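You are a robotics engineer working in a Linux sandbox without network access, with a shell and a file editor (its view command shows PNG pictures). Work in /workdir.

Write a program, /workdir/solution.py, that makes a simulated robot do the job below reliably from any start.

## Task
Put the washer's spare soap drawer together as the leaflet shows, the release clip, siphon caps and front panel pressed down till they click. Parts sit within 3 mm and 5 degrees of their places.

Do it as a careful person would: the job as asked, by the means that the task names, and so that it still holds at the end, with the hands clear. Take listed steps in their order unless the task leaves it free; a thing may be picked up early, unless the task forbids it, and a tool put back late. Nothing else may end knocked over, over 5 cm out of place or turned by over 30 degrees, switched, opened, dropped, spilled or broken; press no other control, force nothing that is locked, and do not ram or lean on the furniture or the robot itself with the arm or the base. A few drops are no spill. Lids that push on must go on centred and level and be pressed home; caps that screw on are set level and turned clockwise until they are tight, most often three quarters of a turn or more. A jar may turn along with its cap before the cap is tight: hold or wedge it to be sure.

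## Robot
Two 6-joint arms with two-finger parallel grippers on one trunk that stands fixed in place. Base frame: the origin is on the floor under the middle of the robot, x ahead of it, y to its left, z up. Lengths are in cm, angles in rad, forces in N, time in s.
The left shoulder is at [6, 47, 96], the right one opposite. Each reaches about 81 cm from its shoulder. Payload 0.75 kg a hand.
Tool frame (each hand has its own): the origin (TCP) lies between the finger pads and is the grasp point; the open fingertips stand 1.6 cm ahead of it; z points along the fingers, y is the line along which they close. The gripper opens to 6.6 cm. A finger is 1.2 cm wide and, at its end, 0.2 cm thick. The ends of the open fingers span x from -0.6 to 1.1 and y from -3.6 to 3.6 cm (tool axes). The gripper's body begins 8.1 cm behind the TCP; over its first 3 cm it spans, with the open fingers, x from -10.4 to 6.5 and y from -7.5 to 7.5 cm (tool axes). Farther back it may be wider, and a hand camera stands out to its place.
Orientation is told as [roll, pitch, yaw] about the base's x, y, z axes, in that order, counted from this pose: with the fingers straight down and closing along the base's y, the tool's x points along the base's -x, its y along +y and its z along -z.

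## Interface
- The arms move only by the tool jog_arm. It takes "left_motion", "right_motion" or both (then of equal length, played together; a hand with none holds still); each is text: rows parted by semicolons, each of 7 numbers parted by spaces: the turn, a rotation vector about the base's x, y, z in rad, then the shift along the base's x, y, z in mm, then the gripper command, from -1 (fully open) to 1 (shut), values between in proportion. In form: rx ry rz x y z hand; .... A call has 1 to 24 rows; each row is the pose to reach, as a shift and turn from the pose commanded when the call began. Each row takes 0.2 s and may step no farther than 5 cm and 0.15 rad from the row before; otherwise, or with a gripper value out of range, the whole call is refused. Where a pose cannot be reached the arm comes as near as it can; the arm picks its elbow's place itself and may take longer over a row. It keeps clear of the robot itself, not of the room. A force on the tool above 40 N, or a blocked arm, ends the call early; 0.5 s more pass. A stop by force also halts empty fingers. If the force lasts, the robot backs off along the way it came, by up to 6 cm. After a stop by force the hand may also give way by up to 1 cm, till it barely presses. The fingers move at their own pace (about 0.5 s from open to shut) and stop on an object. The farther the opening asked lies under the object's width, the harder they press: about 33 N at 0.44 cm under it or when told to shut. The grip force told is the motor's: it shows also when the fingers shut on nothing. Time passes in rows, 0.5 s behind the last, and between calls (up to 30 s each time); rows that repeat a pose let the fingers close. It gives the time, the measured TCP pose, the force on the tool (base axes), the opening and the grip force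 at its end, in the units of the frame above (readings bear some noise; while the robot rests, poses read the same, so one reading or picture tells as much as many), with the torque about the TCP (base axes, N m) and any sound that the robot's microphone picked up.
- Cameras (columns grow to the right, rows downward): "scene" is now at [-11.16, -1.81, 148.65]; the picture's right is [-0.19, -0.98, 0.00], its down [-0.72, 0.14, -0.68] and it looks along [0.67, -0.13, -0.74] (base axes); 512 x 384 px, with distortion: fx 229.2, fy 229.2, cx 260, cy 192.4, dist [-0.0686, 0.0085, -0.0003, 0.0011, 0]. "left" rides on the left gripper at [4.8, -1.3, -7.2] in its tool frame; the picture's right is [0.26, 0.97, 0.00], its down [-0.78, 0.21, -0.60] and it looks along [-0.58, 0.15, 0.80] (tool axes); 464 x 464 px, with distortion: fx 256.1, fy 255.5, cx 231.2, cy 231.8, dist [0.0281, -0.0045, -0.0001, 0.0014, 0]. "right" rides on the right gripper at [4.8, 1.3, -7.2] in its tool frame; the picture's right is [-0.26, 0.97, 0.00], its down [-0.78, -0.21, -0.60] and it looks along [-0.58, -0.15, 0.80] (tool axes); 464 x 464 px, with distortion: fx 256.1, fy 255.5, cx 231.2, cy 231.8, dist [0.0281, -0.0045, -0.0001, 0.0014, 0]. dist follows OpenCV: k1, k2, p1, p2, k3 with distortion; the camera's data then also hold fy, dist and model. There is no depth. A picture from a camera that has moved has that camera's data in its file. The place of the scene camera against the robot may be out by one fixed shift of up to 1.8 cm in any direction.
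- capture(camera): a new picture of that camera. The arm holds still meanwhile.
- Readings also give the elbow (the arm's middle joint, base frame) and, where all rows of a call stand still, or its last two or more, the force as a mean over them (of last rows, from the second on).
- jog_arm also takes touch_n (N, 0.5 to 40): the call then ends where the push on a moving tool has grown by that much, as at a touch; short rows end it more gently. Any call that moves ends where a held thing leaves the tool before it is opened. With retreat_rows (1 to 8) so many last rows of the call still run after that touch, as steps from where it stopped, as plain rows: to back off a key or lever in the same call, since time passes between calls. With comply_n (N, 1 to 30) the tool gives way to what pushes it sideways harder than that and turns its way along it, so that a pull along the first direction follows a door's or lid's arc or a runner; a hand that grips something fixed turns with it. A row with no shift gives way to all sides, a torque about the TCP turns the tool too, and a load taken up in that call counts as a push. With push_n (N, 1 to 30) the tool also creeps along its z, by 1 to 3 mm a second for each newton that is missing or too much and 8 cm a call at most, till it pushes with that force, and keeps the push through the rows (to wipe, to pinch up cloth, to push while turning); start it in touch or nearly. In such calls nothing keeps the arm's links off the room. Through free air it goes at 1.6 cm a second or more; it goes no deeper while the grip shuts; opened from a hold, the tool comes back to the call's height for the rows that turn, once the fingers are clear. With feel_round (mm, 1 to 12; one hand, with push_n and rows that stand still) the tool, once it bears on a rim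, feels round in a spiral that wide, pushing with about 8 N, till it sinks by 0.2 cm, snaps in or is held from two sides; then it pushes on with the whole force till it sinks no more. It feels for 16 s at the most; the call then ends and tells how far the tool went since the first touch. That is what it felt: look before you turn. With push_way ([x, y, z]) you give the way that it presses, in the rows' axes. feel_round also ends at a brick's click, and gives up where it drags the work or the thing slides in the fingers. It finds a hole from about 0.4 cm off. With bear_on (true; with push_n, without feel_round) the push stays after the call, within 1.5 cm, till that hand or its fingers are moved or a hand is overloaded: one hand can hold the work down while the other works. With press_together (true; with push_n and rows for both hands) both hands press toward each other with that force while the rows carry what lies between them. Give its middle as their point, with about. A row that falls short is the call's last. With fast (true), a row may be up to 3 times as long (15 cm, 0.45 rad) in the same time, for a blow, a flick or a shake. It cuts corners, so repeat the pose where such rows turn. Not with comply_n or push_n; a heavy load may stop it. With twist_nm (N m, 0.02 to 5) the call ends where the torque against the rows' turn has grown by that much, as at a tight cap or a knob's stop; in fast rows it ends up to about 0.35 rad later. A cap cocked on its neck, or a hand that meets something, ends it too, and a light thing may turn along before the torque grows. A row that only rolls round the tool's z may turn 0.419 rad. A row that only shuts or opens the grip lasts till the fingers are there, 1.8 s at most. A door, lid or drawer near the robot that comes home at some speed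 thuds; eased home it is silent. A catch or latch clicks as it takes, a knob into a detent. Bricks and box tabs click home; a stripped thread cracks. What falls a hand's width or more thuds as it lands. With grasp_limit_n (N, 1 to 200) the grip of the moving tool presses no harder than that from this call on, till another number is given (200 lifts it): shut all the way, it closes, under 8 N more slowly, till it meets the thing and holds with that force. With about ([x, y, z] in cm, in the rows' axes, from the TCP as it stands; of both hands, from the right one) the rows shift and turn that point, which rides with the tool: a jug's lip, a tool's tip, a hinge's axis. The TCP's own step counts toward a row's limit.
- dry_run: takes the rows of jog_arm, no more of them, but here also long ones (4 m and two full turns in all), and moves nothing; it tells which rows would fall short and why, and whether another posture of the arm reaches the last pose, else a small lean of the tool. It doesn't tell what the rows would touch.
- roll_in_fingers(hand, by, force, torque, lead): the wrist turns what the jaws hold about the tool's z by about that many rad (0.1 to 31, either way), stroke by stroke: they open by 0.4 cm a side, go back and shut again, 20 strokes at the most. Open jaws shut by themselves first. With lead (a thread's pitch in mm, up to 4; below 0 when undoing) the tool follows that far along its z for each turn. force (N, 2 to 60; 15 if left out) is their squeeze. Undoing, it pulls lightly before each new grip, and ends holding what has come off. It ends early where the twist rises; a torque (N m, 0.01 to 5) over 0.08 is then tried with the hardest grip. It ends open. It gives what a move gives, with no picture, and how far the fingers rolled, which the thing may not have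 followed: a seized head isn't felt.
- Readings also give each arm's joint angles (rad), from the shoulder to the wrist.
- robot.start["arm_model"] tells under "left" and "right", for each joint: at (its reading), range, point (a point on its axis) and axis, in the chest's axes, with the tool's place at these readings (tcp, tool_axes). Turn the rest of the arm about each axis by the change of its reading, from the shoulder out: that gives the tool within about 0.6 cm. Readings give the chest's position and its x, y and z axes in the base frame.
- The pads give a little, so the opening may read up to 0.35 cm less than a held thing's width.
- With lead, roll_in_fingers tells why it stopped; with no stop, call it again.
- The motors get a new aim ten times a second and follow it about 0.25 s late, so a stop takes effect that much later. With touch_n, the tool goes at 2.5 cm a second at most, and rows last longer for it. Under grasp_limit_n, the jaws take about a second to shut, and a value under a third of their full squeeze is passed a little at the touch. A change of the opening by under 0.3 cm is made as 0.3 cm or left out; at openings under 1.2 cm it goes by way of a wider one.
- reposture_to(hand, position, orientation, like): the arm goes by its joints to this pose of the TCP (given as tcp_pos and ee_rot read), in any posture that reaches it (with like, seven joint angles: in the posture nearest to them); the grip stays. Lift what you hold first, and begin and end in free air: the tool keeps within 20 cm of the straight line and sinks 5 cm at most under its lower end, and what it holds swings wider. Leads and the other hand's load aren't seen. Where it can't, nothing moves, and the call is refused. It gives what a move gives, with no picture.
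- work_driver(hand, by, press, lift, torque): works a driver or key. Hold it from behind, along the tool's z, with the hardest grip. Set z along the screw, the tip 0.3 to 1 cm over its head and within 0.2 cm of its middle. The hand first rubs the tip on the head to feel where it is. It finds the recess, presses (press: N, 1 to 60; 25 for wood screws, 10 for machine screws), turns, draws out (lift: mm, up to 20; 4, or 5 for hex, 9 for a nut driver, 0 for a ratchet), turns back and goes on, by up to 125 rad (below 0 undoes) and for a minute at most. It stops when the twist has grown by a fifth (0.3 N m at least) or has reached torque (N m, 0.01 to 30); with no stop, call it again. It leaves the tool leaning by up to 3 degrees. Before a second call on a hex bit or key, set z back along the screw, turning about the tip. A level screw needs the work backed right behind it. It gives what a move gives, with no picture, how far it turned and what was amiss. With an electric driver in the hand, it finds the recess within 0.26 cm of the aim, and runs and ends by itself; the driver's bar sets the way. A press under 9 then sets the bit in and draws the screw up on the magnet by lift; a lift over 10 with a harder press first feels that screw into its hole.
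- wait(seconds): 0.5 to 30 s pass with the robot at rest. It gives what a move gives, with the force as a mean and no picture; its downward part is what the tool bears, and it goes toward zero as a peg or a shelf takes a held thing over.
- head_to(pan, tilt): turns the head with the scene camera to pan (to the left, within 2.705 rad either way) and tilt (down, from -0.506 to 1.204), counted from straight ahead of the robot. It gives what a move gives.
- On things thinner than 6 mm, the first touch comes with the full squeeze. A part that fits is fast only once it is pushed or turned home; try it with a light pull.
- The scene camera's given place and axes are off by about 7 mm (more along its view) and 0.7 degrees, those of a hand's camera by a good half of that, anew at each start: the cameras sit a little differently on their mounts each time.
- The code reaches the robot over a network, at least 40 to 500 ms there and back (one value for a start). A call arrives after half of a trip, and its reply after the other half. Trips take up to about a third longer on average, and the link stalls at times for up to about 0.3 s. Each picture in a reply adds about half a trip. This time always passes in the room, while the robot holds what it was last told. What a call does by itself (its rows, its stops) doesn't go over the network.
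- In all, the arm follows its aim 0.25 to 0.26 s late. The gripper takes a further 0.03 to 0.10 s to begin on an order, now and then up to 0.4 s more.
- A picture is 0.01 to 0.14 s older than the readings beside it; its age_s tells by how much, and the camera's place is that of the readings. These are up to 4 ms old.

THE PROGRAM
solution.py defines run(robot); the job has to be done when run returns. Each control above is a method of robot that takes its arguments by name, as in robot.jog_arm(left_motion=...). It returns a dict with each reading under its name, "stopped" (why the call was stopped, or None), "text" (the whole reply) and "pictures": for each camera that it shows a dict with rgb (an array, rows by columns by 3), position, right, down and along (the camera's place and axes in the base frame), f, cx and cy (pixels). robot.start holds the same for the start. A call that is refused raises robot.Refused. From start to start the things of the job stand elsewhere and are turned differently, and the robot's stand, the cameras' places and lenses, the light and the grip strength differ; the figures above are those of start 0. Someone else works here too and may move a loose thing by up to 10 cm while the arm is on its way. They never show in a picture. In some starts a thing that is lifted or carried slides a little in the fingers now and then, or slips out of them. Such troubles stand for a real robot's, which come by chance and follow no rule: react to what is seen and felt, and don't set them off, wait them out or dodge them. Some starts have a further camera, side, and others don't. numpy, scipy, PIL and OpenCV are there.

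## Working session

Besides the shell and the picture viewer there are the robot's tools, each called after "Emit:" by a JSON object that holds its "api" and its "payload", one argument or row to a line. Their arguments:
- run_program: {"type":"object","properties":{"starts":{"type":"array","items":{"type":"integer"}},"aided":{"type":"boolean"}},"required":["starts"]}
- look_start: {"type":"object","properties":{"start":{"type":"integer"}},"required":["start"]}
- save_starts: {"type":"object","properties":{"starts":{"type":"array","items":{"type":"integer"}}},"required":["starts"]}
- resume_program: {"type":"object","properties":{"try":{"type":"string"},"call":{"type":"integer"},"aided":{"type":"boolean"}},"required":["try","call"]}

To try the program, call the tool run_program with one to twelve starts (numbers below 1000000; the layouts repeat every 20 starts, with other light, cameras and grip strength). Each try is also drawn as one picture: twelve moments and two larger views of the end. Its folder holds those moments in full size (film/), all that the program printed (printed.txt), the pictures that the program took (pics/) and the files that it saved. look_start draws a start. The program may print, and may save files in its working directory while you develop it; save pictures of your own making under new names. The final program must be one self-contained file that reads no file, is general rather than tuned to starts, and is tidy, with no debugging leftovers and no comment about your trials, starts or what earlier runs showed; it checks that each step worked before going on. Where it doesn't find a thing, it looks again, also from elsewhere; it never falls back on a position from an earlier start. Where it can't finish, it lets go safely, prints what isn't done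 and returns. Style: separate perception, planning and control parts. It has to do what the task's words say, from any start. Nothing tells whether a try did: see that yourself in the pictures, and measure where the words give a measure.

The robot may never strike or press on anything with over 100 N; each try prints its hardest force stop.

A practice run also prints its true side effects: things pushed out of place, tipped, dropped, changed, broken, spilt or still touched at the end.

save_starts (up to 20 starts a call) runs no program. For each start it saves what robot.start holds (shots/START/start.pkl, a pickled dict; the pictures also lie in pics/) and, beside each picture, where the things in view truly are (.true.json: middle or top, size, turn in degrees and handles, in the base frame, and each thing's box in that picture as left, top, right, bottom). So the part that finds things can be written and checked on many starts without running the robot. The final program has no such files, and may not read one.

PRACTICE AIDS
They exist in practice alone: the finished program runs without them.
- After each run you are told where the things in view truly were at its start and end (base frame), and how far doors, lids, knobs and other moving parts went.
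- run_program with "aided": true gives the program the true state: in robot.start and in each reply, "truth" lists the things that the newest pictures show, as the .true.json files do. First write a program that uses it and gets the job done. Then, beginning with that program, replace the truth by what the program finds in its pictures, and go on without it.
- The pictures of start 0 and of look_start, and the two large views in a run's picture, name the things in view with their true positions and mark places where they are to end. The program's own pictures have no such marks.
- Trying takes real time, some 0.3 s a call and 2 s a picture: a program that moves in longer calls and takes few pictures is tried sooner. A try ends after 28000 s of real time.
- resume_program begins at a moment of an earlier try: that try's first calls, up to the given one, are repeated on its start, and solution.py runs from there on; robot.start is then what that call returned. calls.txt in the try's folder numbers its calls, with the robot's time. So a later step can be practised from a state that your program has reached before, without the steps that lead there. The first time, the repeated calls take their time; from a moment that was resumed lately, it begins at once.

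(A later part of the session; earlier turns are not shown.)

```bash
cd /workdir; cat src/a_*.py src/b_*.py src/c_*.py
```

```text
import contextlib
import copy
import functools
import itertools

import cv2
import numpy as np
from scipy import ndimage
from scipy.spatial.transform import Rotation


# ======================================================================================
# Rigid motions: 4 x 4 matrices, lengths in cm
# ======================================================================================

X, Y, Z = np.eye(3)


def frame(place=(0, 0, 0), axes=None):
    pose = np.eye(4)
    pose[:3, 3] = place
    if axes is not None:
        pose[:3, :3] = axes
    return pose


def turn(vector, place=(0, 0, 0)):
    """The pose turned by a rotation vector and standing at a place."""
    return frame(place, cv2.Rodrigues(np.asarray(vector, float))[0])


def inverse(pose):
    return frame(-pose[:3, :3].T @ pose[:3, 3], pose[:3, :3].T)


def carry(pose, points):
    return np.asarray(points, float) @ pose[:3, :3].T + pose[:3, 3]


def turn_of(pose):
    return Rotation.from_matrix(pose[:3, :3]).as_rotvec()


def gap(a, b):
    """Distance and angle between two poses."""
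    return np.linalg.norm(a[:3, 3] - b[:3, 3]), np.linalg.norm(turn_of(inverse(a) @ b))


def between(a, b, share):
    """The pose that share of the straight way from a to b."""
    return frame(a[:3, 3] + share * (b - a)[:3, 3], turn(share * turn_of(b @ inverse(a)))[:3, :3] @ a[:3, :3])


def box_skin(span, spacing):
    """Points on the faces of the box (x0, x1, y0, y1, z0, z1)."""
    ends = np.reshape(span, (3, 2))
    ticks = [np.linspace(low, high, int(np.ceil((high - low) / spacing)) + 1) for low, high in ends]
    points = np.array(list(itertools.product(*ticks)))
    return points[np.isclose(points[:, :, None], ends).any(axis=(1, 2))]


def shifted(pose, by):
    return frame(by) @ pose


def heading(vector):
    return np.arctan2(vector[1], vector[0])


def wrap(angle):
    return (angle + np.pi) % (2 * np.pi) - np.pi


def unit(vectors):
    return vectors / np.maximum(np.linalg.norm(vectors, axis=-1, keepdims=True), 1e-12)


# ======================================================================================
# Shapes: unions of boxes and upright cylinders, with the edges that a camera can see
# ======================================================================================

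class Shape:
    """boxes: (x0, x1, y0, y1, z0, z1); rods: (x, y, radius, z0, z1);
    rings: circles drawn on a face, (x, y, radius, z); lines: further edges, (from, to)."""

    def __init__(self, boxes=(), rods=(), rings=(), lines=(), step=0.25, pale_tops=False):
        spans = np.sort(np.array(boxes, float).reshape(-1, 3, 2), axis=2)
        self.low, self.high = spans[:, :, 0], spans[:, :, 1]
        self.rods = np.array(rods, float).reshape(-1, 5)
        self.step = step
        rims = [(x, y, r, z) for x, y, r, z0, z1 in self.rods for z in (z0, z1)]
        found = [edge for box in zip(self.low, self.high) for edge in self._box_edges(*box, pale_tops)]
        found += [self._circle(*circle) for circle in rims + list(rings)]
        found += [self._line(*np.array(line, float)) for line in lines]
        self.points, self.tangents, self.pale = (np.concatenate(column) for column in zip(*found))
        self.span = np.c_[self.points.min(axis=0), self.points.max(axis=0)]
        self.middle = self.span.mean(axis=1)

    def _line(self, start, end, pale=(0, 0, 0)):
        count = max(1, int(np.linalg.norm(end - start) / self.step))
        points = start + np.outer((np.arange(count) + 0.5) / count, end - start)
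        return points, np.tile(unit(end - start), (count, 1)), np.tile(pale, (count, 1))

    def _circle(self, x, y, radius, z):
        angles = np.linspace(0, 2 * np.pi, max(12, int(2 * np.pi * radius / self.step)), endpoint=False)
        out = np.c_[np.cos(angles), np.sin(angles), 0 * angles]
        return (x, y, z) + radius * out, np.cross(Z, out), 0 * out

    def _box_edges(self, low, high, pale_tops):
        """The stretches of a box's edges that are outer edges of the whole shape."""
        for along, side_a, side_b in itertools.product(range(3), (-1, 1), (-1, 1)):
            a, b = [axis for axis in range(3) if axis != along]
            out_a, out_b = side_a * np.eye(3)[a], side_b * np.eye(3)[b]
            start = np.where(out_a + out_b > 0, high, low)
            end = np.where(np.arange(3) == along, high, start)
            edge = self._line(start, end, -out_a if pale_tops and out_b[2] > 0 else (0, 0, 0))
            probes = (out_a + out_b, out_a - out_b, out_b - out_a)
            free = np.all([self.distance(edge[0] + 0.02 * probe) > 0 for probe in probes], axis=0)
            yield tuple(column[free] for column in edge)

    def distance(self, points):
        """Distance of points from the solid; below zero inside."""
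        beyond = np.maximum(self.low - points[:, None], points[:, None] - self.high)
        each = [np.linalg.norm(np.maximum(beyond, 0), axis=2) + np.minimum(beyond.max(axis=2), 0)]
        for x, y, radius, z0, z1 in self.rods:
            beyond = np.c_[np.hypot(points[:, 0] - x, points[:, 1] - y) - radius,
                           np.maximum(z0 - points[:, 2], points[:, 2] - z1)]
            each.append(np.linalg.norm(np.maximum(beyond, 0), axis=1) + np.minimum(beyond.max(axis=1), 0))
        return np.column_stack(each).min(axis=1)

    def clearance(self, points, most):
        """The least distance of the points from the solid, told up to most."""
        near = np.all((points > self.span[:, 0] - most) & (points < self.span[:, 1] + most), axis=1)
        return min(most, self.distance(points[near]).min()) if near.any() else most

    def hides(self, points, eye, slack=0.02):
        """Whether the solid, shrunk by slack, lies between the eye and each point."""
        rays = points - eye
        rays[np.abs(rays) < 1e-9] = 1e-9
        ends = [(side - eye) / rays[:, None] for side in (self.low + slack, self.high - slack)]
        enter, leave = np.minimum(*ends).max(axis=2), np.maximum(*ends).min(axis=2)
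        hidden = ((enter < leave) & (enter < 1) & (leave > 0)).any(axis=1)
        for x, y, radius, z0, z1 in self.rods:
            off = eye[:2] - (x, y)
            a, b = (rays[:, :2] ** 2).sum(axis=1), rays[:, :2] @ off
            root = np.sqrt(np.maximum(b * b - a * (off @ off - (radius - slack) ** 2), 0))
            ends = [(z - eye[2]) / rays[:, 2] for z in (z0 + slack, z1 - slack)]
            enter = np.maximum((-b - root) / a, np.minimum(*ends))
            leave = np.minimum((-b + root) / a, np.maximum(*ends))
            hidden |= (enter < leave) & (enter < 1) & (leave > 0)
        return hidden

    def edges(self, eye):
        """Edge points with tangents and the way to their pale side, rods' outlines included."""
        found = [(self.points, self.tangents, self.pale)]
        for x, y, radius, z0, z1 in self.rods:
            off = eye[:2] - (x, y)
            spread = np.arccos(min(1, radius / (np.linalg.norm(off) + 1e-9)))
            for angle in heading(off) + np.array([-spread, spread]):
                foot = np.array([x + radius * np.cos(angle), y + radius * np.sin(angle), z0])
                found.append(self._line(foot, foot + (z1 - z0) * Z))
        return [np.concatenate(column) for column in zip(*found)]


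def footprint_distance(shape, pose, points):
    """How far points (x, y) lie from the patch of table that a shape covers."""
    corners = carry(pose, list(itertools.product(*shape.span)))[:, :2]
    centre, size, angle = cv2.minAreaRect(corners.astype(np.float32))
    beyond = np.abs((points - centre) @ turn(Z * np.radians(angle))[:2, :2]) - np.array(size) / 2
    return np.linalg.norm(np.maximum(beyond, 0), axis=-1)


# ======================================================================================
# The kit. Each part's frame stands on its underside; x is to the drawer's right, y to its rear
# ======================================================================================

QUARTER = np.pi / 2
BOTH = (-1, 1)


class Kind:
    """A sort of part.
    twins: how many even turns about z leave it the same;
    rests: the turns that lay it on each face it can rest on, upright first;
    pinches: where the fingers may take it, as (point, closing axis, width, cost);
    presses: where it may be pressed home from above;
    core: what it rests on, if not its whole shape;
    telling: the side from which its edges tell most, if there is one."""

    def __init__(self, colour, shape, twins, rests, pinches, presses=(), clicks=False, core=None, telling=0 * X):
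        self.colour, self.shape, self.pinches, self.clicks = colour, shape, pinches, clicks
        self.presses, self.core, self.telling = np.array(presses, float), (core or shape).points, telling
        self.twins = np.array([turn(Z * 2 * np.pi * k / twins) for k in range(twins)])
        self.rests = [self.laid(turn(rest)) for rest in rests]
        self.skin = box_skin(shape.span, 0.8)

    def laid(self, pose):
        """The part turned like this, resting on z = 0 with its middle above the origin."""
        x, y, _ = carry(pose, self.shape.middle)
        return shifted(pose, (-x, -y, -carry(pose, self.core)[:, 2].min()))

    def rested(self, pose, table):
        """The pose in which the part comes to rest when it is let go just above the table."""
        ups = [twin[:3, :3] @ rest[2, :3] for rest in self.rests for twin in self.twins]
        up = pose[:3, :3] @ max(ups, key=lambda up: up @ pose[2, :3])
        level = turn(unit(np.cross(up, Z)) * np.arccos(min(1, up[2]))) @ pose
        return shifted(self.laid(level), (*carry(pose, self.shape.middle)[:2], table))

    def stands_round(self, pose):
        """Whether turning the part on the spot makes no difference."""
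        return len(self.twins) > 2 and abs(pose[2, 2]) > 0.9

    def look_alikes(self, pose):
        """The other resting poses in which the part takes up about the same room."""
        about = turn(Z * heading(max(pose[:3, :2].T, key=lambda axis: -abs(axis[2]))))
        about[:3, 3] = (*carry(pose, self.shape.middle)[:2], carry(pose, self.core)[:, 2].min())
        size = np.ptp(carry(inverse(about) @ pose, self.shape.points), axis=0)
        found = [pose]
        for rest, quarters in itertools.product(self.rests, range(4)):
            laid = turn(Z * quarters * QUARTER) @ rest
            if np.abs(np.ptp(carry(laid, self.shape.points), axis=0) - size).max() < 0.7 and not any(
                    self.gap(about @ laid, other)[1] < 0.5 for other in found):
                found.append(about @ laid)
        return found[1:]

    def gap(self, a, b):
        """How far the part's middle is shifted and the part is turned between two poses."""
        angle = min(gap(a @ twin, b)[1] for twin in self.twins)
        if len(self.twins) > 2:
            angle = np.arccos(np.clip(a[:3, 2] @ b[:3, 2], -1, 1))
        return np.linalg.norm(carry(a - b, self.shape.middle)), angle


def make_body():
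    lanes = ((-8.5, -8.2), (-1.2, -0.9), (3.5, 3.8), (8.2, 8.5))
    boxes = [(-8.5, 8.5, -9.65, -9.35, 0, 4.8), (-8.5, 8.5, -9.35, 10.35, 0, 0.4), (-8.2, -1.2, 10.05, 10.35, 0, 1.22),
             (-0.9, 3.5, -0.23, 0.07, 0, 3.6), (3.8, 8.2, -2.63, -2.33, 0, 3.6),
             (0.1, 2.5, 4.75, 7.95, 0, 2.6), (0.91, 1.69, 5.45, 7.25, 2.6, 3.4)]
    boxes += [(*lane, -9.35, 10.35, 0, 3.58) for lane in lanes]
    boxes += [(x, x + 0.4, y, y + 0.3, 0, 3.5) for x in (-8.2, -1.6) for y in (2.2, 4.2)]
    boxes += [(x, x + 4.4, y, y + 0.42, 0, 1.0) for x, y in ((-0.9, -8.45), (3.8, -8.45), (-0.9, -1.24), (3.8, -3.64))]
    for x in (-5.5, 5.5):
        boxes += [(x - 0.62, x + 0.62, -10.35, -10.05, 0, 4.05), (x - 0.42, x + 0.42, -10.35, -10.17, 4.05, 4.7),
                  (x - 0.18, x + 0.18, -10.05, -9.65, 0, 4.1)]
    marks = [((x, -5.65, 0.4), (x, -4.05, 0.4)) for x in (-5.245, -4.9, -4.56, -4.215)]
    shape = Shape(boxes, rings=[(1.3, -2.43, 0.48, 0.4), (6.0, -4.83, 0.48, 0.4)], lines=marks, pale_tops=True)
    pinches = [((np.mean(lane), y, 2.7), X, 0.3, 0.1 * np.hypot(np.mean(lane), y))
               for lane in lanes for y in (-6.5, -3.5, 0.8, 8.5)]
    pinches += [((x, -9.5, 4.0), Y, 0.3, 1.0) for x in (-3, 1.3)]
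    return Kind("pale", shape, 1, [0 * X], pinches)


def make_gate():
    boxes = [(-3.13, 3.13, -0.15, 0.15, 0, 4.15), (-1.57, 1.57, -0.69, 0.69, 4.2, 5.5)]
    boxes += [(side * 3.13, side * 3.45, -0.79, 0.79, 0, 4.15) for side in BOTH]
    pinches = [((0, 0, 4.85), Y, 1.4, 0), ((0, 0, 4.85), X, 3.2, 0.2)]
    return Kind("orange", Shape(boxes, step=0.15), 2, [0 * X, QUARTER * X, QUARTER * Y, np.pi * X], pinches, [(0, 0, 5.6)])


def make_clip():
    pinches = [((0, 0, 1.4), X, 2.4, 0), ((0, 0, 1.4), Y, 3.2, 0.2), ((0, 0, 1.9), X, 2.4, 0.7), ((0, 0, 1.9), Y, 3.2, 0.9),
               ((0, 0, 1.1), Z, 2.2, 0.5)]
    ribs = [((-0.8, y + side * 0.08, 2.22), (0.8, y + side * 0.08, 2.22)) for y in (-0.9, -0.3, 0.3, 0.9) for side in BOTH]
    socket = [((side * 0.45, -0.95, 0), (side * 0.45, 0.95, 0)) for side in BOTH]
    socket += [((-0.45, side * 0.95, 0), (0.45, side * 0.95, 0)) for side in BOTH]
    shape = Shape([(-1.18, 1.18, -1.58, 1.58, 0, 2.2)], lines=ribs + socket, step=0.1)
    return Kind("red", shape, 2, [0 * X, QUARTER * X, QUARTER * Y, np.pi * X], pinches, [(0, 0, 2.2)], clicks=True)


def make_insert(colour, half, tube):
    boxes = [(-2.15, 2.15, -half, half, 0, 0.3)]
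    boxes += [(side * 1.84, side * 2.15, -half, half, 0, 3.8) for side in BOTH]
    boxes += [(-1.84, 1.84, side * (half - 0.31), side * half, 0, 3.8) for side in BOTH]
    shape = Shape(boxes, [(0, tube, 0.42, 0.1, 3.2)], [(0, tube, 0.2, 3.2)], step=0.15)
    pinches = [((0, y, 3.1), X, 4.3, 0.1 * abs(y)) for y in (0, 2 - half, half - 2)]
    pinches += [((0, side * (half - 0.15), 3.0), Y, 0.3, 0.8) for side in BOTH]
    pinches += [((0, 0, 1.9), X, 4.3, 0.5)] + [((side * 1.5, 0, 1.9), Z, 3.8, 1.0) for side in BOTH]
    rests = [0 * X, np.pi * X] + [side * QUARTER * axis for side in BOTH for axis in (X, Y)]
    presses = [(0, side * (half - 0.15), 3.8) for side in BOTH] + [(side * 2.0, 0, 3.8) for side in BOTH]
    return Kind(colour, shape, 1, rests, pinches, presses)


def make_cap():
    tube, collar = (0, 0, 0.91, 0, 4.8), (0, 0, 1.15, 2.04, 2.2)
    shape = Shape(rods=[tube, collar], rings=[(0, 0, 0.58, 0)], step=0.12)
    pinches = [((0, 0, 3.9), X, 1.8, 0), ((0, 0, 3.1), X, 1.8, 0.3)]
    return Kind("pale", shape, 24, [0 * X, QUARTER * X, np.pi * X], pinches, [(0, 0, 4.8)],
                clicks=True, core=Shape(rods=[tube]))


def make_panel():
    boxes = [(-9.45, 9.45, -0.87, 0.5, 0, 7.15), (-5.5, 5.5, -1.2, -0.87, 1.6, 3.2)]
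    for x, side in itertools.product((-5.5, 5.5), BOTH):
        boxes += [(x + side * 0.23, x + side * 0.97, 0.93, 1.2, 0, 4.55), (x + side * 0.69, x + side * 0.97, 0.5, 0.93, 0, 4.55)]
    pinches = [((x, -0.19, 6.2), Y, 1.4, 0.15 * abs(x)) for x in (0, -3, 3)]
    pinches += [((x, 1.32, 3.3), X, 1.95, 1.0) for x in (-5.5, 5.5)]
    return Kind("pale", Shape(boxes), 1, [0 * X, np.radians(95) * X], pinches,
                [(x, -0.19, 7.15) for x in (0, -5.5, 5.5)], clicks=True, telling=Y)


BODY, GATE, CLIP, CAP, PANEL = make_body(), make_gate(), make_clip(), make_cap(), make_panel()
SOFTENER, BLEACH = make_insert("blue", 4.5, 2.35), make_insert("green", 3.3, 1.16)


class Seat:
    """A part's place in the body, and how far above it the part first meets its guides."""

    def __init__(self, name, kind, place, guided, needs=None):
        self.name, self.kind, self.pose, self.guided, self.needs = name, kind, frame(place), guided, needs


# The leaflet's steps, in its order.
SEATS = [Seat("detergent gate", GATE, (-4.7, 3.35, 0.4), 3.2),
         Seat("release clip", CLIP, (1.3, 6.35, 2.6), 0.9),
         Seat("softener insert", SOFTENER, (1.3, -4.8, 1.0), 3.8),
         Seat("bleach insert", BLEACH, (6.0, -6.0, 1.0), 3.8),
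         Seat("softener's siphon cap", CAP, (1.3, -2.45, 1.6), 2.6, needs="softener insert"),
         Seat("bleach's siphon cap", CAP, (6.0, -4.84, 1.6), 2.6, needs="bleach insert"),
         Seat("front panel", PANEL, (0, -10.9, 0), 4.7)]
```

```bash
cd /workdir; cat src/d_*.py src/e_*.py src/f_*.py
```

```text
# ======================================================================================
# Perception: pictures, and fitting shapes to their edges
# ======================================================================================

class View:
    """One picture. `pose` is the best knowledge of the camera's place in the base frame."""

    def __init__(self, picture):
        self.rgb = picture["rgb"].astype(np.float32)
        self.height, self.width = self.rgb.shape[:2]
        self.focal = np.array([picture["f"], picture.get("fy", picture["f"])])
        self.centre = np.array([picture["cx"], picture["cy"]])
        self.lens = np.array(picture.get("dist", np.zeros(5)), float)
        axes = np.array([picture["right"], picture["down"], picture["along"]]).T
        self.pose = frame(picture["position"], Rotation.from_matrix(axes).as_matrix())
        self.blocked = np.zeros((self.height, self.width), bool)
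        smooth = cv2.GaussianBlur(self.rgb, (0, 0), 0.6)
        level = cv2.GaussianBlur(self.rgb.mean(axis=2), (0, 0), 8)[..., None]
        self.slopes = [cv2.Scharr(smooth, -1, *order) / 32 / (0.35 * np.sqrt(level + 10))
                       for order in ((1, 0), (0, 1))]

    def pixels(self, points):
        """Pixels of points that are given in the camera's frame."""
        flat = np.clip(points[:, :2] / np.maximum(points[:, 2:], 0.1), -1.8, 1.8)
        k1, k2, p1, p2, k3 = self.lens
        x, y = flat.T
        r2 = x * x + y * y
        skew = np.c_[2 * p1 * x * y + p2 * (r2 + 2 * x * x), p1 * (r2 + 2 * y * y) + 2 * p2 * x * y]
        return (flat * (1 + r2 * (k1 + r2 * (k2 + r2 * k3)))[:, None] + skew) * self.focal + self.centre

    def rays(self, pixels):
        """Directions, in the camera's frame, in which pixels look."""
        matrix = np.array([[self.focal[0], 0, self.centre[0]], [0, self.focal[1], self.centre[1]], [0, 0, 1]])
        flat = cv2.undistortPoints(np.array(pixels, float).reshape(-1, 1, 2), matrix, self.lens)[:, 0]
        return np.c_[flat, np.ones(len(flat))]

    def shows(self, pixels, margin=3):
        inside = np.all((pixels > margin) & (pixels < np.array([self.width, self.height]) - 1 - margin), axis=1)
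        cells = np.round(pixels * inside[:, None]).astype(int)
        return inside & ~self.blocked[cells[:, 1], cells[:, 0]]

    def sample(self, image, pixels, mode=cv2.INTER_LINEAR):
        return cv2.remap(image, pixels.astype(np.float32), None, mode, borderMode=cv2.BORDER_REPLICATE)

    def edge_peaks(self, pixels, normals, signs, reach, keep=4):
        """The strongest edges across each pixel, as offsets and as weights from 0 to 1.
        Where a sign is given, only edges that get paler that way count."""
        steps = np.arange(-reach - 1, reach + 2)
        along = np.c_[-normals[:, 1], normals[:, 0]]
        grid = pixels[:, None] + steps[:, None] * normals[:, None]
        gx, gy = (sum(self.sample(slope, grid + side * along[:, None], cv2.INTER_CUBIC) for side in (-1.3, 0, 1.3)) / 3
                  for slope in self.slopes)
        across = gx * normals[:, :1, None] + gy * normals[:, 1:, None]
        askew = np.linalg.norm(gx * along[:, :1, None] + gy * along[:, 1:, None], axis=2)
        signed = across @ (1.0, 0.35, 0.35) * signs[:, None]
        strength = np.where(signs[:, None] == 0, np.linalg.norm(across, axis=2), signed)
        before, here, after = strength[:, :-2], strength[:, 1:-1], strength[:, 2:]
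        offsets = steps[1:-1] + 0.5 * (before - after) / np.minimum(before + after - 2 * here, -1e-6)
        clean = np.where((here > before) & (here >= after), np.maximum(here - askew[:, 1:-1], 0), 0)
        best = np.argsort(-clean, axis=1)[:, :keep]
        clean = np.take_along_axis(clean, best, 1)
        return np.where(clean > 0, np.take_along_axis(offsets, best, 1), 0), clean ** 2 / (clean ** 2 + 1.5 ** 2)


def seen_edges(view, shape, pose, others=()):
    """The edge points of a shape that a view shows: their places in the base frame, their
    pixels, normals in the picture, signs, and each pixel's move along its normal per cm."""
    to_camera = inverse(view.pose) @ pose
    eye = inverse(to_camera)[:3, 3]
    points, tangents, pale = shape.edges(eye)
    near = carry(to_camera, points)
    pixels = view.pixels(near)
    keep = np.flatnonzero((near[:, 2] > 1) & view.shows(pixels))
    keep = keep[~shape.hides(points[keep], eye)]
    for other, other_pose in others:
        to_other = inverse(other_pose) @ pose
        keep = keep[~other.hides(carry(to_other, points[keep]), carry(to_other, eye), slack=-0.08)]
    near, pixels = near[keep], pixels[keep]
    moves = np.stack([view.pixels(near + 0.01 * axis) - pixels for axis in np.eye(3)], axis=2) / 0.01
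    along = np.einsum("nij,nj->ni", moves, tangents[keep] @ to_camera[:3, :3].T)
    normals = unit(np.c_[-along[:, 1], along[:, 0]])
    rates = np.einsum("ni,nij->nj", normals, moves) @ view.pose[:3, :3].T
    signs = np.sign(np.einsum("nj,nj->n", rates, pale[keep] @ pose[:3, :3].T))
    return carry(pose, points[keep]), pixels, normals, signs, rates


class Fit:
    """A fitted pose, the share of its edge points that lie on an edge, and how many do."""

    def __init__(self, pose, share=0.0, count=0.0):
        self.pose, self.share, self.count = pose, share, count


def fit_shape(views, shape, start, leeway, about=None, others=(), reaches=(8, 4, 2, 2)):
    """Moves a shape from its start pose onto the edges in the views. leeway: how far it is
    expected to turn about and shift along the axes of the frame `about` (its own, if none)."""
    about = start if about is None else about
    prior = np.diag(1 / np.square(leeway))
    change, result = np.zeros(6), Fit(start)
    for reach in reaches:
        rows, offsets, weights = [], [], []
        for view in views:
            points, pixels, normals, signs, rates = seen_edges(view, shape, result.pose, others)
            if len(points):
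                local = rates @ about[:3, :3]
                rows.append(np.c_[np.cross(carry(inverse(about), points) - change[3:], local), local])
                for pile, new in zip((offsets, weights), view.edge_peaks(pixels, normals, signs, reach)):
                    pile.append(new)
        if sum(map(len, rows)) < 8:
            return Fit(start)
        rows, offsets, weights = map(np.concatenate, (rows, offsets, weights))
        step = np.zeros(6)
        for width in np.geomspace(0.6 * reach, max(0.6, 0.2 * reach), 8):
            match = weights * np.exp(-0.5 * ((offsets - (rows @ step)[:, None]) / width) ** 2)
            match /= (match.sum(axis=1, keepdims=True) + 0.25) * (2 * width) ** 2
            step = np.linalg.solve(rows.T * match.sum(axis=1) @ rows + prior,
                                   rows.T @ (match * offsets).sum(axis=1) - prior @ change)
        change = np.r_[turn_of(turn(step[:3]) @ turn(change[:3])), change[3:] + step[3:]]
        on_edge = (weights * np.exp(-0.5 * ((offsets - (rows @ step)[:, None]) / 0.8) ** 2)).max(axis=1)
        result = Fit(about @ turn(change[:3], change[3:]) @ inverse(about) @ start, on_edge.mean(), on_edge.sum())
    return result


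# ======================================================================================
# Perception: the fingers in the hand's own picture
# ======================================================================================

WIDEST = 6.6
# Straight edges of the finger on the tool's +y side, y counted from its tip's inner edge.
FINGER_EDGES = np.array([
    [(-0.221, 0.01, 1.748), (0.790, 0.01, 1.748)], [(-0.221, 0.01, 1.748), (-2.601, 0.649, -5)],
    [(0.790, 0.01, 1.748), (1.669, 0.533, -3)], [(0.753, 0.252, 1.748), (1.740, 2.209, -3)],
    [(0.163, 0.18, -0.055), (-1.579, 0.649, -5)], [(0.163, 0.18, -0.055), (0.753, 0.46, -3)]])
# Cross-sections of that finger: z, then its spans in x and in y.
FINGER_SECTIONS = np.array([(1.75, -0.22, 0.79, 0.0, 0.26), (-3.0, -1.9, 1.75, 0.45, 2.25),
                            (-4.2, -2.4, 2.3, 0.55, 4.2), (-6.0, -3.0, 3.3, 0.7, 4.2)])


def finger_corners(opening, side):
    """Corners of a finger's cross-sections in the tool frame."""
    return np.array([[(x, side * (y + opening / 2), z) for x in (x0, x1) for y in (y0, y1)]
                     for z, x0, x1, y0, y1 in FINGER_SECTIONS])


def finger_mask(view, mount, opening):
    mask = np.zeros((view.height, view.width), np.uint8)
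    for side in (-1, 1):
        corners = finger_corners(opening, side)
        for near, far in zip(corners, corners[1:]):
            points = np.concatenate([near + share * (far - near) for share in np.linspace(0, 1, 6)])
            outline = cv2.convexHull(np.round(view.pixels(carry(inverse(mount), points))).astype(np.int32))
            cv2.fillConvexPoly(mask, outline, 1)
    return cv2.dilate(mask, cv2.getStructuringElement(cv2.MORPH_ELLIPSE, (9, 9))) > 0


def find_mount(views, nominal):
    """The camera's true pose in the tool frame, from where the open fingers appear."""
    fingers = Shape(lines=[(edge + WIDEST / 2 * Y) * (1, side, 1) for side in (-1, 1) for edge in FINGER_EDGES],
                    step=0.1)
    views = [copy.copy(view) for view in views]
    for view in views:
        view.pose, view.blocked = nominal, np.zeros_like(view.blocked)
    leeway = [0.005] * 3 + [0.3] * 3
    sideways = (-0.8, -0.4, 0, 0.4, 0.8)
    tries = [fit_shape(views[:1], fingers, frame(nominal[:3, :3] @ off), leeway, nominal, reaches=(10, 6, 3, 2))
             for off in itertools.product(sideways, sideways, (-0.7, 0, 0.7))]
    best = max(tries, key=lambda fit: fit.count)
    best = fit_shape(views, fingers, best.pose, leeway, nominal, reaches=(3, 2, 2))
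    return Fit(inverse(best.pose) @ nominal, best.share, best.count)




# ======================================================================================
# The arms' kinematics. Angles: waist, shoulder, elbow, forearm roll, wrist pitch, wrist roll
# ======================================================================================

SIDES = ("left", "right")
SHOULDER = {"left": np.array([6.0, 47, 96]), "right": np.array([6.0, -47, 96])}
UPPER_ARM, FOREARM, HAND = np.array([5.955, 0, 30]), 30.0, 19.97
JOINT_AXES = np.array([Z, Y, Y, Z, Y, Z])
JOINT_STEPS = np.array([0 * Z, 0 * Z, UPPER_ARM, FOREARM * Z, 0 * Z, 0 * Z])
FINGERS_DOWN = np.diag([-1.0, 1, -1])


def joint_frames(side, angles):
    """The frame of each joint, and last that of the tool."""
    frames = [frame(SHOULDER[side])]
    for axis, step, angle in zip(JOINT_AXES, JOINT_STEPS, angles):
        frames.append(frames[-1] @ turn(axis * angle, step))
    return np.array(frames[1:] + [frames[-1] @ frame(HAND * Z)])


def tool_pose(side, angles):
    return joint_frames(side, angles)[-1]


def jacobian(frames, point):
    """Turn of the tool and shift of a point that rides on it, per radian of each joint."""
    axes = np.einsum("nij,nj->ni", frames[:6, :3, :3], JOINT_AXES)
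    return np.c_[axes, np.cross(axes, point - frames[:6, :3, 3])].T


def joint_angles(side, poses):
    """Angles, elbow up and wrist bent down, for one or many tool poses; NaN out of reach."""
    axes = poses[..., :3, :3]
    x, y, z = np.moveaxis(poses[..., :3, 3] - HAND * axes[..., 2] - SHOULDER[side], -1, 0)
    upper, crook = np.linalg.norm(UPPER_ARM), np.arctan2(UPPER_ARM[0], UPPER_ARM[2])
    cosine = (x * x + y * y + z * z - upper ** 2 - FOREARM ** 2) / (2 * upper * FOREARM)
    bend = np.arccos(np.where(np.abs(cosine) <= 1, cosine, np.nan))
    waist = np.arctan2(y, x)
    lean = np.arctan2(np.hypot(x, y), z) - np.arctan2(FOREARM * np.sin(bend), upper + FOREARM * np.cos(bend))
    out = np.stack([np.cos(waist), np.sin(waist), 0 * x], axis=-1)
    cos, sin = np.cos(lean + bend)[..., None], np.sin(lean + bend)[..., None]
    wrist = np.stack([cos * out - sin * Z, np.cross(Z, out), sin * out + cos * Z], axis=-2) @ axes
    return np.stack([waist, lean - crook, bend + crook, np.arctan2(wrist[..., 1, 2], wrist[..., 0, 2]),
                     np.arccos(np.clip(wrist[..., 2, 2], -1, 1)),
                     np.arctan2(wrist[..., 2, 1], -wrist[..., 2, 0])], axis=-1)


def mirror(side):
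    """The signs with which the robot tells these angles."""
    return np.array([-1, 1, 1, -1, 1, -1] if side == "left" else [1] * 6)


def read_angles(side, reply):
    return np.delete(reply[side + "_joint angles"], 2) * mirror(side)


def read_pose(side, reply):
    axes = Rotation.from_euler("xyz", reply[side + "_ee_rot"]).as_matrix() @ FINGERS_DOWN
    return frame(reply[side + "_tcp_pos"], axes)


GIVEN_MOUNT = {"left": turn((-0.5438, -0.4188, 1.2641), (4.83, -1.28, -7.25)),
               "right": turn((-0.4482, -0.5818, 1.7594), (4.83, 1.28, -7.25))}


class ArmModel:
    """Where a hand truly is at given joint readings. Its errors are: the six joints' zeros,
    the turn and shift of the arm's foot, and the turn and shift of the hand on its wrist."""

    SPREAD = np.array([0.04] * 6 + [0.007] * 3 + [0.5] * 3 + [0.004] * 3 + [0.1] * 3)

    def __init__(self, side, mount, errors=np.zeros(18)):
        self.side, self.mount, self.errors = side, mount, errors
        self.zeros = errors[:6]
        self.foot = turn(errors[6:9], errors[9:12] + SHOULDER[side]) @ frame(-SHOULDER[side])
        self.wrist = turn(errors[12:15], errors[15:])

    def frames(self, angles):
        return self.foot @ joint_frames(self.side, angles + self.zeros)

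    def tool(self, angles):
        return self.frames(angles)[-1] @ self.wrist

    def camera(self, angles):
        return self.tool(angles) @ self.mount

    def angles(self, poses):
        return joint_angles(self.side, inverse(self.foot) @ poses @ inverse(self.wrist)) - self.zeros


def calibrate(models, sightings, table):
    """Fits the arms' errors, the table's height and the body's places on it to sightings:
    (side, joint angles, the body's pose in the camera's frame, a label for its place).
    Returns the arms' models, the table's height and the body's pose for each label."""
    places = {label: models[side].camera(angles) @ seen for side, angles, seen, label in sightings}
    start = np.concatenate([models[side].errors for side in SIDES] + [[table]] +
                           [(*pose[:2, 3], heading(pose[:3, 0])) for pose in places.values()])
    expected = np.r_[np.zeros(36), start[36:]]
    spread = np.r_[ArmModel.SPREAD, ArmModel.SPREAD, 3, np.full(3 * len(places), 10)]

    def unpack(values):
        arms = {side: ArmModel(side, models[side].mount, errors) for side, errors in zip(SIDES, values[:36].reshape(2, -1))}
        poses = [turn(Z * yaw, (x, y, values[36])) for x, y, yaw in values[37:].reshape(-1, 3)]
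        return arms, values[36], dict(zip(places, poses))

    def misfit(values):
        arms, _, poses = unpack(values)
        errors = [inverse(poses[label]) @ arms[side].camera(angles) @ seen for side, angles, seen, label in sightings]
        return np.ravel([np.r_[cv2.Rodrigues(error[:3, :3])[0][:, 0] / 0.0025, error[:3, 3] / 0.04] for error in errors])

    values, prior = start, np.diag(spread ** -2.0)
    for _ in range(3):
        now = misfit(values)
        slopes = np.array([(misfit(values + 1e-4 * nudge) - now) / 1e-4 for nudge in np.eye(len(values))]).T
        weights = np.ones(len(now))
        for _ in range(6):
            step = np.linalg.solve(slopes.T * weights @ slopes + prior, prior @ (expected - values) - slopes.T @ (weights * now))
            weights = np.repeat(1 / (1 + np.mean((now + slopes @ step).reshape(-1, 6) ** 2, axis=1) / 4), 6)
        values = values + step
    return unpack(values)
```

```bash
cd /workdir; cat src/g_*.py src/h_*.py
```

```text
# ======================================================================================
# Perception: searching for the body
# ======================================================================================

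AREA = np.array([(16.0, 72.0), (-46.0, 56.0)])      # the part of the table that is searched


def area_grid(cell, height):
    x, y = np.meshgrid(*(np.arange(low, high, cell) + cell / 2 for low, high in AREA), indexing="ij")
    return np.dstack([x, y, np.full_like(x, height)])


def from_above(view, image, grid, mode=cv2.INTER_LINEAR):
    """An image of the view laid out on a grid of points, and which of them the view shows."""
    near = carry(inverse(view.pose), grid.reshape(-1, 3))
    pixels = view.pixels(near)
    shown = view.shows(pixels) & (near[:, 2] > 1)
    return view.sample(image, pixels.reshape(*grid.shape[:2], 2), mode), shown.reshape(grid.shape[:2])


def edge_directions(view, height, cell):
    """The edges in a level plane, as vectors at twice the angle of their normals."""
    fine = area_grid(cell / 4, height)
    picture, shown = from_above(view, np.log(cv2.GaussianBlur(view.rgb.mean(axis=2), (0, 0), 0.7) + 12), fine)
    slope = (cv2.Scharr(picture, -1, 0, 1) + 1j * cv2.Scharr(picture, -1, 1, 0)) / 32
    field = slope ** 2 / (np.abs(slope) ** 2 + 0.04 ** 2) * shown
    field = cv2.GaussianBlur(np.dstack([field.real, field.imag]).astype(np.float32), (0, 0), 2.5)
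    return field[2::4, 2::4]


def peaks(scores, apart, count):
    """Indices of the highest scores that lie more than `apart` cells from each other."""
    scores, found = scores.copy(), []
    for _ in range(count):
        found.append(np.unravel_index(np.argmax(scores), scores.shape))
        scores[tuple(slice(max(0, at - apart), at + apart + 1) for at in found[-1])] = -np.inf
    return found


def body_guesses(view, table, count=5):
    """Poses at which the tops of the body's walls would lie on edges of the picture."""
    cell, half, yaws = 0.4, 36, np.radians(range(0, 360, 4))
    points, tangents = BODY.shape.points, BODY.shape.tangents
    scores = 0
    for height in (3.58, 4.8):
        field = edge_directions(view, table + height, cell)
        tops = np.abs(points[:, 2] - height) < 0.03
        layers = []
        for yaw in yaws:
            cells = np.round(carry(turn(Z * yaw), points[tops])[:, :2] / cell).astype(int) + half
            angles = 2 * (heading(tangents[tops].T) + yaw + QUARTER)
            pattern = np.zeros((2 * half + 1, 2 * half + 1, 2), np.float32)
            np.add.at(pattern, tuple(cells.T), np.c_[np.cos(angles), np.sin(angles)])
            layers.append(sum(cv2.filter2D(field[..., k], -1, pattern[..., k], borderType=cv2.BORDER_CONSTANT) for k in (0, 1)))
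        scores = scores + np.array(layers)
    grid = area_grid(cell, table)
    return [turn(Z * yaws[yaw], grid[row, column]) for yaw, row, column in peaks(scores, 3, count)]


def fit_body(view, guesses):
    """The best fit of the body, free in all six ways, from any of the guesses."""
    leeway = [0.06] * 3 + [1.5] * 3
    fits = [fit_shape([view], BODY.shape, guess, leeway, reaches=(12, 8, 4, 2)) for guess in guesses]
    best = max(fits, key=lambda fit: fit.count * fit.share)
    return fit_shape([view], BODY.shape, best.pose, leeway, reaches=(4, 2, 2))


# ======================================================================================
# Perception: searching for the parts, by colour first and then by edges
# ======================================================================================

COLOURS = ("table", "pale", "orange", "red", "blue", "green", "yellow")
HUES = unit(np.array([(0.5, -0.55), (0.85, 0), (-0.4, 0.55), (-0.6, -0.6), (0.15, -0.9)]))
PALE = np.array([-0.04, 0.02])
VOXEL, LAYERS, BORDER = 0.4, 22, 30


def chroma(view):
    """Each pixel's red and blue against its green, whatever the brightness."""
    logs = np.log(cv2.GaussianBlur(view.rgb, (0, 0), 1) + 6)
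    return logs[..., ::2] - logs[..., 1:2]


def outline_mask(view, shape, pose, grow=0):
    near = carry(inverse(view.pose) @ pose, shape.points[::2])
    mask = np.zeros((view.height, view.width), np.uint8)
    if (near[:, 2] > 1).any():
        cv2.fillConvexPoly(mask, cv2.convexHull(np.round(view.pixels(near[near[:, 2] > 1])).astype(np.int32)), 1)
    return cv2.dilate(mask, np.ones((2 * grow + 1,) * 2, np.uint8)) > 0


def measure_palette(views, body):
    """How one camera shows the white of the body, and the bare table round it."""
    white, table = [], []
    surround = Shape([(-16, 16, -16, 16, -0.1, 0)], step=2)
    for view in views:
        on_body, colours = outline_mask(view, BODY.shape, body), chroma(view)
        white.append(colours[on_body & ~view.blocked])
        table.append(colours[outline_mask(view, surround, body) & ~on_body & ~view.blocked])
    return [np.median(np.concatenate(pile), axis=0) for pile in (white, table)]


def classify(view, palette):
    """The number in COLOURS of each pixel; past the last where glare leaves no colour."""
    white, table = palette
    colours = chroma(view) - white
    level = cv2.GaussianBlur(view.rgb.mean(axis=2), (0, 0), 1)
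    towards = table - white - PALE
    unfaded = colours / np.interp(level, (130, 235), (1, 0.3))[..., None]
    bare = (unfaded - PALE) @ towards > towards @ towards / 2
    labels = np.where(np.linalg.norm(colours, axis=2) > 0.38, 2 + np.argmax(colours @ HUES.T, axis=2), ~bare)
    return np.where((level > 238) & ~bare, len(COLOURS), labels).astype(np.uint8)


def colour_volume(views, table, known):
    """For each colour and each voxel above the table, the share of the views in which it has
    that colour. What the known things account for is left out."""
    floor = area_grid(VOXEL, table)
    grid = np.concatenate([floor + layer * VOXEL * Z for layer in range(LAYERS)])
    votes = np.zeros((len(COLOURS) + 1, *grid.shape[:2]), np.float32)
    for view in views:
        labels = view.labels.copy()
        for thing in known:
            own = (view.labels == COLOURS.index(thing.kind.colour)) | (view.labels < 2)
            labels[outline_mask(view, thing.kind.shape, thing.pose, 1) & own] = len(COLOURS)
        labels, shown = from_above(view, labels, grid, cv2.INTER_NEAREST)
        votes += (labels == np.arange(len(votes))[:, None, None]) & shown
    return (votes[:-1] / (votes[:-1].sum(axis=0) + 0.4)).reshape(len(COLOURS), LAYERS, *floor.shape[:2])


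class Ground:
    """The table's top, the foot of the leaflet behind the kit, and the clutter: coloured things
    other than the known ones, which are taken to be no taller than the body."""

    def __init__(self, volume, table, known):
        self.grid, self.tallest = area_grid(VOXEL, table), table + BODY.shape.span[2, 1]
        covered = np.min([footprint_distance(thing.kind.shape, thing.pose, self.grid[..., :2]) for thing in known], axis=0) < 1.2
        bare = ndimage.binary_opening(volume[0, 0] > 0.3, np.ones((4, 4))) | covered
        farthest = np.max(np.where(bare, self.grid[..., 0], 0), axis=0)
        self.leaflet = np.percentile(farthest[np.abs(self.grid[0, :, 1] - known[0].middle[1]) < 15], 20)
        top = np.zeros(bare.shape, np.uint8)
        cv2.fillConvexPoly(top, cv2.convexHull(cv2.findNonZero(bare.astype(np.uint8))), 1)
        self.top = (top > 0) & (self.grid[..., 0] < self.leaflet)
        patches, _ = ndimage.label(ndimage.binary_opening(self.top & ~bare, np.ones((4, 4))))
        vivid = ndimage.binary_opening(volume[2:, 0].sum(axis=0) > 0.5, np.ones((3, 3)))
        self.clutter = ndimage.binary_dilation(np.isin(patches, patches[vivid & (patches > 0)]))
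        self.to_clutter = VOXEL * ndimage.distance_transform_edt(np.pad(~self.clutter, 1))[1:-1, 1:-1]
        self.to_edge = VOXEL * ndimage.distance_transform_edt(np.pad(self.top, 1))[1:-1, 1:-1]

    def _cells(self, points):
        cells = np.round((points[..., :2] - self.grid[0, 0, :2]) / VOXEL).astype(int)
        return tuple(np.moveaxis(np.clip(cells, 0, np.array(self.top.shape) - 1), -1, 0))

    def clearance(self, points):
        return np.hypot(self.to_clutter[self._cells(points)], np.maximum(points[:, 2] - self.tallest, 0)).min()

    def room(self, points):
        cells = self._cells(points)
        return np.minimum(self.to_clutter[cells], self.to_edge[cells])


def colour_guesses(kind, volume, ground, count):
    """Resting poses at which the part is filled with its colour and has others round it."""
    shape, (rows, columns) = kind.shape, ground.top.shape
    own = volume[COLOURS.index(kind.colour)]
    own, others = (np.pad(part, ((0, 0), (BORDER, BORDER), (BORDER, BORDER))) for part in (own, volume.sum(axis=0) - own))
    inside = np.clip(shape.points, shape.span[:, 0] + 0.25, shape.span[:, 1] - 0.25)
    around = box_skin(shape.span + (-0.8, 0.8), 1.0)

    def mean_at(shares, points):
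        cells = np.round(points[points[:, 2] > 0] / VOXEL).astype(int) + (BORDER, BORDER, 0)
        cells = cells[np.linspace(0, len(cells) - 1, 70).astype(int)]
        return sum(shares[min(z, LAYERS - 1), x:x + rows, y:y + columns] for x, y, z in cells) / len(cells)

    found = []
    for rest in kind.rests:
        yaws = np.radians(range(0, 360, 5 if np.ptp(shape.span) > 15 else 12))
        poses = [turn(Z * yaw) @ rest for yaw in (yaws[:1] if kind.stands_round(rest) else yaws)]
        scores = np.array([mean_at(own, carry(pose, inside)) * mean_at(others, carry(pose, around)) for pose in poses])
        scores *= ground.top & ~(ground.clutter & (kind.colour == "pale"))
        found += [(scores[at], shifted(poses[at[0]], ground.grid[at[1:]])) for at in peaks(scores, 4, count)]
    return sorted(found, key=lambda guess: -guess[0])[:count]


def evidence(fit):
    """Edge points that were found, less a fine for those that were not; upright is likelier."""
    return fit.count * (1 - 0.25 / max(fit.share, 0.01) + 0.15 * fit.pose[2, 2])


def fit_on_table(views, kind, pose, others, reaches=(6, 3, 2)):
    about = frame(carry(pose, kind.shape.middle))
    return fit_shape(views, kind.shape, pose, [0.003, 0.003, 0.15, 0.5, 0.5, 0.03], about, others, reaches)


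def best_views(views, kind, pose, others, count):
    """The views that show most of a part."""
    def shown(view):
        points = seen_edges(view, kind.shape, pose, others)[0]
        return len(points) / np.linalg.norm(view.pose[:3, 3] - pose[:3, 3])
    return sorted(views, key=shown)[-count:]


def fit_look_alikes(views, kind, pose, others):
    """The best fit among the poses in which the part takes up about the same room."""
    first = fit_on_table(views, kind, pose, others)
    fits = [fit_on_table(views, kind, alike, others, (3, 2)) for alike in kind.look_alikes(first.pose)]
    return max([first] + fits, key=evidence)


def find_part(kind, views, volume, ground, others):
    """The best fit of a part anywhere on the table, or None."""
    guesses = colour_guesses(kind, volume, ground, 14)
    tries = [(score, fit_on_table(best_views(views, kind, pose, others, 4), kind, pose, others))
             for score, pose in guesses if score > max(0.15, 0.5 * guesses[0][0])]
    if not tries:
        return None
    pose = max(tries, key=lambda entry: entry[0] + 2 * entry[1].share)[1].pose
    fit = fit_look_alikes(best_views(views, kind, pose, others, 6), kind, pose, others)
    return fit if fit.share > 0.38 else None


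# ======================================================================================
# Perception: what stands where, kept up to date from the hands' cameras
# ======================================================================================

class Thing:
    """A part of the kit: its pose (None while it is not found), where it was last seen,
    the views that show it at that pose, and its seat once it is in it."""

    def __init__(self, name, kind):
        self.name, self.kind = name, kind
        self.pose = self.last_seen = self.seat = None
        self.views, self.clicked = [], False

    @property
    def middle(self):
        return carry(self.pose, self.kind.shape.middle)

    def lose(self):
        if self.pose is not None:
            self.last_seen = self.middle
        self.pose, self.seat, self.views, self.clicked = None, None, [], False


class Eyes:
    def __init__(self, link, arms, world):
        self.link, self.arms, self.world = link, arms, world
        start = link.robot.start
        self.offsets = {side: start["pictures"][side]["position"] - (read_pose(side, start) @ GIVEN_MOUNT[side])[:3, 3]
                        for side in SIDES}
        self.palettes, self.sightings, self.body_moves = {}, [], 0

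    def look(self, arm):
        view = View(self.link.call("capture", camera=arm.side)["pictures"][arm.side])
        view.side, view.opening = arm.side, arm.opening
        view.angles = joint_angles(arm.side, shifted(view.pose, -self.offsets[arm.side]) @ inverse(GIVEN_MOUNT[arm.side]))
        self.update(view)
        return view

    def update(self, view):
        """Brings a view in line with what is known of its camera."""
        model = self.arms[view.side].model
        view.pose, view.tool = model.camera(view.angles), model.tool(view.angles)
        view.blocked = finger_mask(view, model.mount, view.opening)
        if view.side in self.palettes:
            view.labels = classify(view, self.palettes[view.side])

    def level(self, pose):
        return turn(Z * heading(pose[:3, 0]), (*pose[:2, 3], self.world.table))

    def sight_body(self, view):
        known = self.world.body.pose
        return fit_body(view, body_guesses(view, self.world.table) + ([] if known is None else [known]))

    def note_body(self, view):
        """Seeks the empty body anywhere in a view, and notes the sighting for the calibration."""
        body, fit = self.world.body, self.sight_body(view)
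        if fit.share > 0.6 and fit.count > 250:
            self.body_moves += body.pose is not None and gap(body.pose, fit.pose)[0] > 4
            self.sightings.append((view.side, view.angles, inverse(view.pose) @ fit.pose, self.body_moves))
            body.pose = self.level(fit.pose)

    def find_body(self, view):
        """Seeks the body, with what sits in it, anywhere in a view."""
        before, fit = self.world.body.pose, self.sight_body(view)
        if fit.count > 150:
            self.world.move_body(self.level(fit.pose))
            if not self.track_body(view, 150):
                self.world.move_body(before)

    def calibrate(self, views):
        """Learns the cameras' mounts, the arms' errors, the table's height and the colours."""
        for arm in self.arms.values():
            mount = find_mount([view for view in views if view.side == arm.side][:5], GIVEN_MOUNT[arm.side])
            arm.model = ArmModel(arm.side, mount.pose)
        models, self.world.table, places = calibrate(self.models, self.sightings, self.world.table)
        self.world.body.pose, self.world.body_in_doubt = places[self.body_moves], False
        for side, arm in self.arms.items():
            arm.model = models[side]
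            own = [view for view in views if view.side == side]
            for view in own:
                self.update(view)
            self.palettes[side] = measure_palette(own, self.world.body.pose)
            for view in own:
                self.update(view)

    @property
    def models(self):
        return {side: arm.model for side, arm in self.arms.items()}

    def find_parts(self, views, remap=False):
        """Seeks the missing parts: the coloured ones first, as the pale ones are harder to tell."""
        world, volume = self.world, None
        missing = [part for part in world.parts if part.pose is None]
        for part in sorted(missing, key=lambda part: (part.kind.colour == "pale", part.kind is CAP)):
            known = [thing for thing in world.things if thing.pose is not None]
            if volume is None or part.kind.colour == "pale":
                volume = colour_volume(views, world.table, known)
                if remap:
                    world.ground = Ground(volume, world.table, known)
            fit = find_part(part.kind, views, volume, world.ground, world.solids())
            if fit:
                part.pose, part.views = fit.pose, best_views(views, part.kind, fit.pose, world.solids(), 4)

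    def confirm(self, part, view):
        """Whether a close view shows a loose part about where it was; refines its pose."""
        others = self.world.solids([part])
        fit = fit_on_table([view], part.kind, part.pose, others, (14, 8, 4, 2))
        if fit.share < 0.35 or part.kind.gap(fit.pose, part.pose)[0] > 1.2:
            return False
        if part.kind.gap(fit.pose, part.pose)[0] > 0.3:
            part.views = []
        part.views = part.views[-3:] + [view]
        part.pose = fit_look_alikes(part.views, part.kind, fit.pose, others).pose
        return True

    def track_body(self, view, least=60):
        """Whether a view shows the body about where it was; refines its pose."""
        world = self.world
        leeway = [0.004, 0.004, 0.04, 0.5, 0.5, 0.08]
        fits = [fit_shape([view], BODY.shape, self.level(world.body.pose), leeway, others=world.solids([world.body]),
                          reaches=reaches) for reaches in ((4, 2, 2), (14, 8, 4, 2, 2))]
        fit = max(fits, key=lambda fit: fit.count)
        TRACE("  body", round(fit.share, 2), round(fit.count), (fit.pose - world.body.pose)[:3, 3])
        world.body_in_doubt = fit.share < 0.5 or fit.count < least
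        if not world.body_in_doubt:
            world.move_body(fit.pose)
        return not world.body_in_doubt

    def review(self, view, spare=None):
        """Gives up the poses of things that a view ought to show well, and does not."""
        world = self.world
        for thing in [world.body] + world.loose:
            others = world.solids([thing])
            shown = len(seen_edges(view, thing.kind.shape, thing.pose, others)[0])
            if thing is spare or shown < 0.25 * len(thing.kind.shape.points) or np.linalg.norm(thing.middle - view.pose[:3, 3]) > 26:
                continue
            if thing is world.body:
                self.track_body(view)
            elif fit_on_table([view], thing.kind, thing.pose, others, (8, 4, 2)).share < 0.22:
                TRACE("review lost", thing.name)
                thing.lose()

    def track_held(self, part, view, held, on_table=False):
        """The pose in the tool's frame of a part that was last held at `held`, or None."""
        others = self.world.solids([part])
        if on_table:
            fits = [fit_on_table([view], part.kind, view.tool @ held, others, reaches) for reaches in ((4, 2, 2), (14, 8, 4, 2))]
        else:
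            about = view.tool @ frame(PINCH)
            fits = [fit_shape([view], part.kind.shape, view.tool @ held, leeway, about, others, reaches)
                    for leeway, reaches in (([0.02, 0.02, 0.02, 0.05, 0.04, 0.05], (3, 2, 2)),
                                            ([0.03, 0.2, 0.03, 0.5, 0.06, 0.5], (16, 10, 6, 3, 2)))]
        fit = fits[0] if fits[0].count > 0.85 * fits[1].count else fits[1]
        TRACE("  held", round(fit.share, 2), round(fit.count), (inverse(view.tool @ held) @ fit.pose)[:3, 3], turn_of(inverse(view.tool @ held) @ fit.pose) * 57.3)
        return inverse(view.tool) @ fit.pose if fit.share > 0.3 else None

    def seating(self, part, views):
        """A part's pose in the frame of its seat, or None if it is not seen there."""
        home = self.world.home(part.seat)
        leeway = [0.03, 0.03, 0.03, 0.12, 0.12, 0.2]
        fits = [fit_shape(views, part.kind.shape, shifted(home, lift * Z), leeway, others=self.world.solids([part]),
                          reaches=(4, 3, 2)) for lift in np.arange(0, part.seat.guided + 0.3, 0.3)]
        fit = max(fits, key=evidence)
        TRACE("  seating", [(round((fit.pose - home)[2, 3], 2), round(fit.share, 2), round(fit.count)) for fit in (fits[0], fit)])
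        if evidence(fits[0]) > 0.9 * evidence(fit):
            fit = fits[0]
        return inverse(home) @ fit.pose if fit.share > 0.35 else None
```

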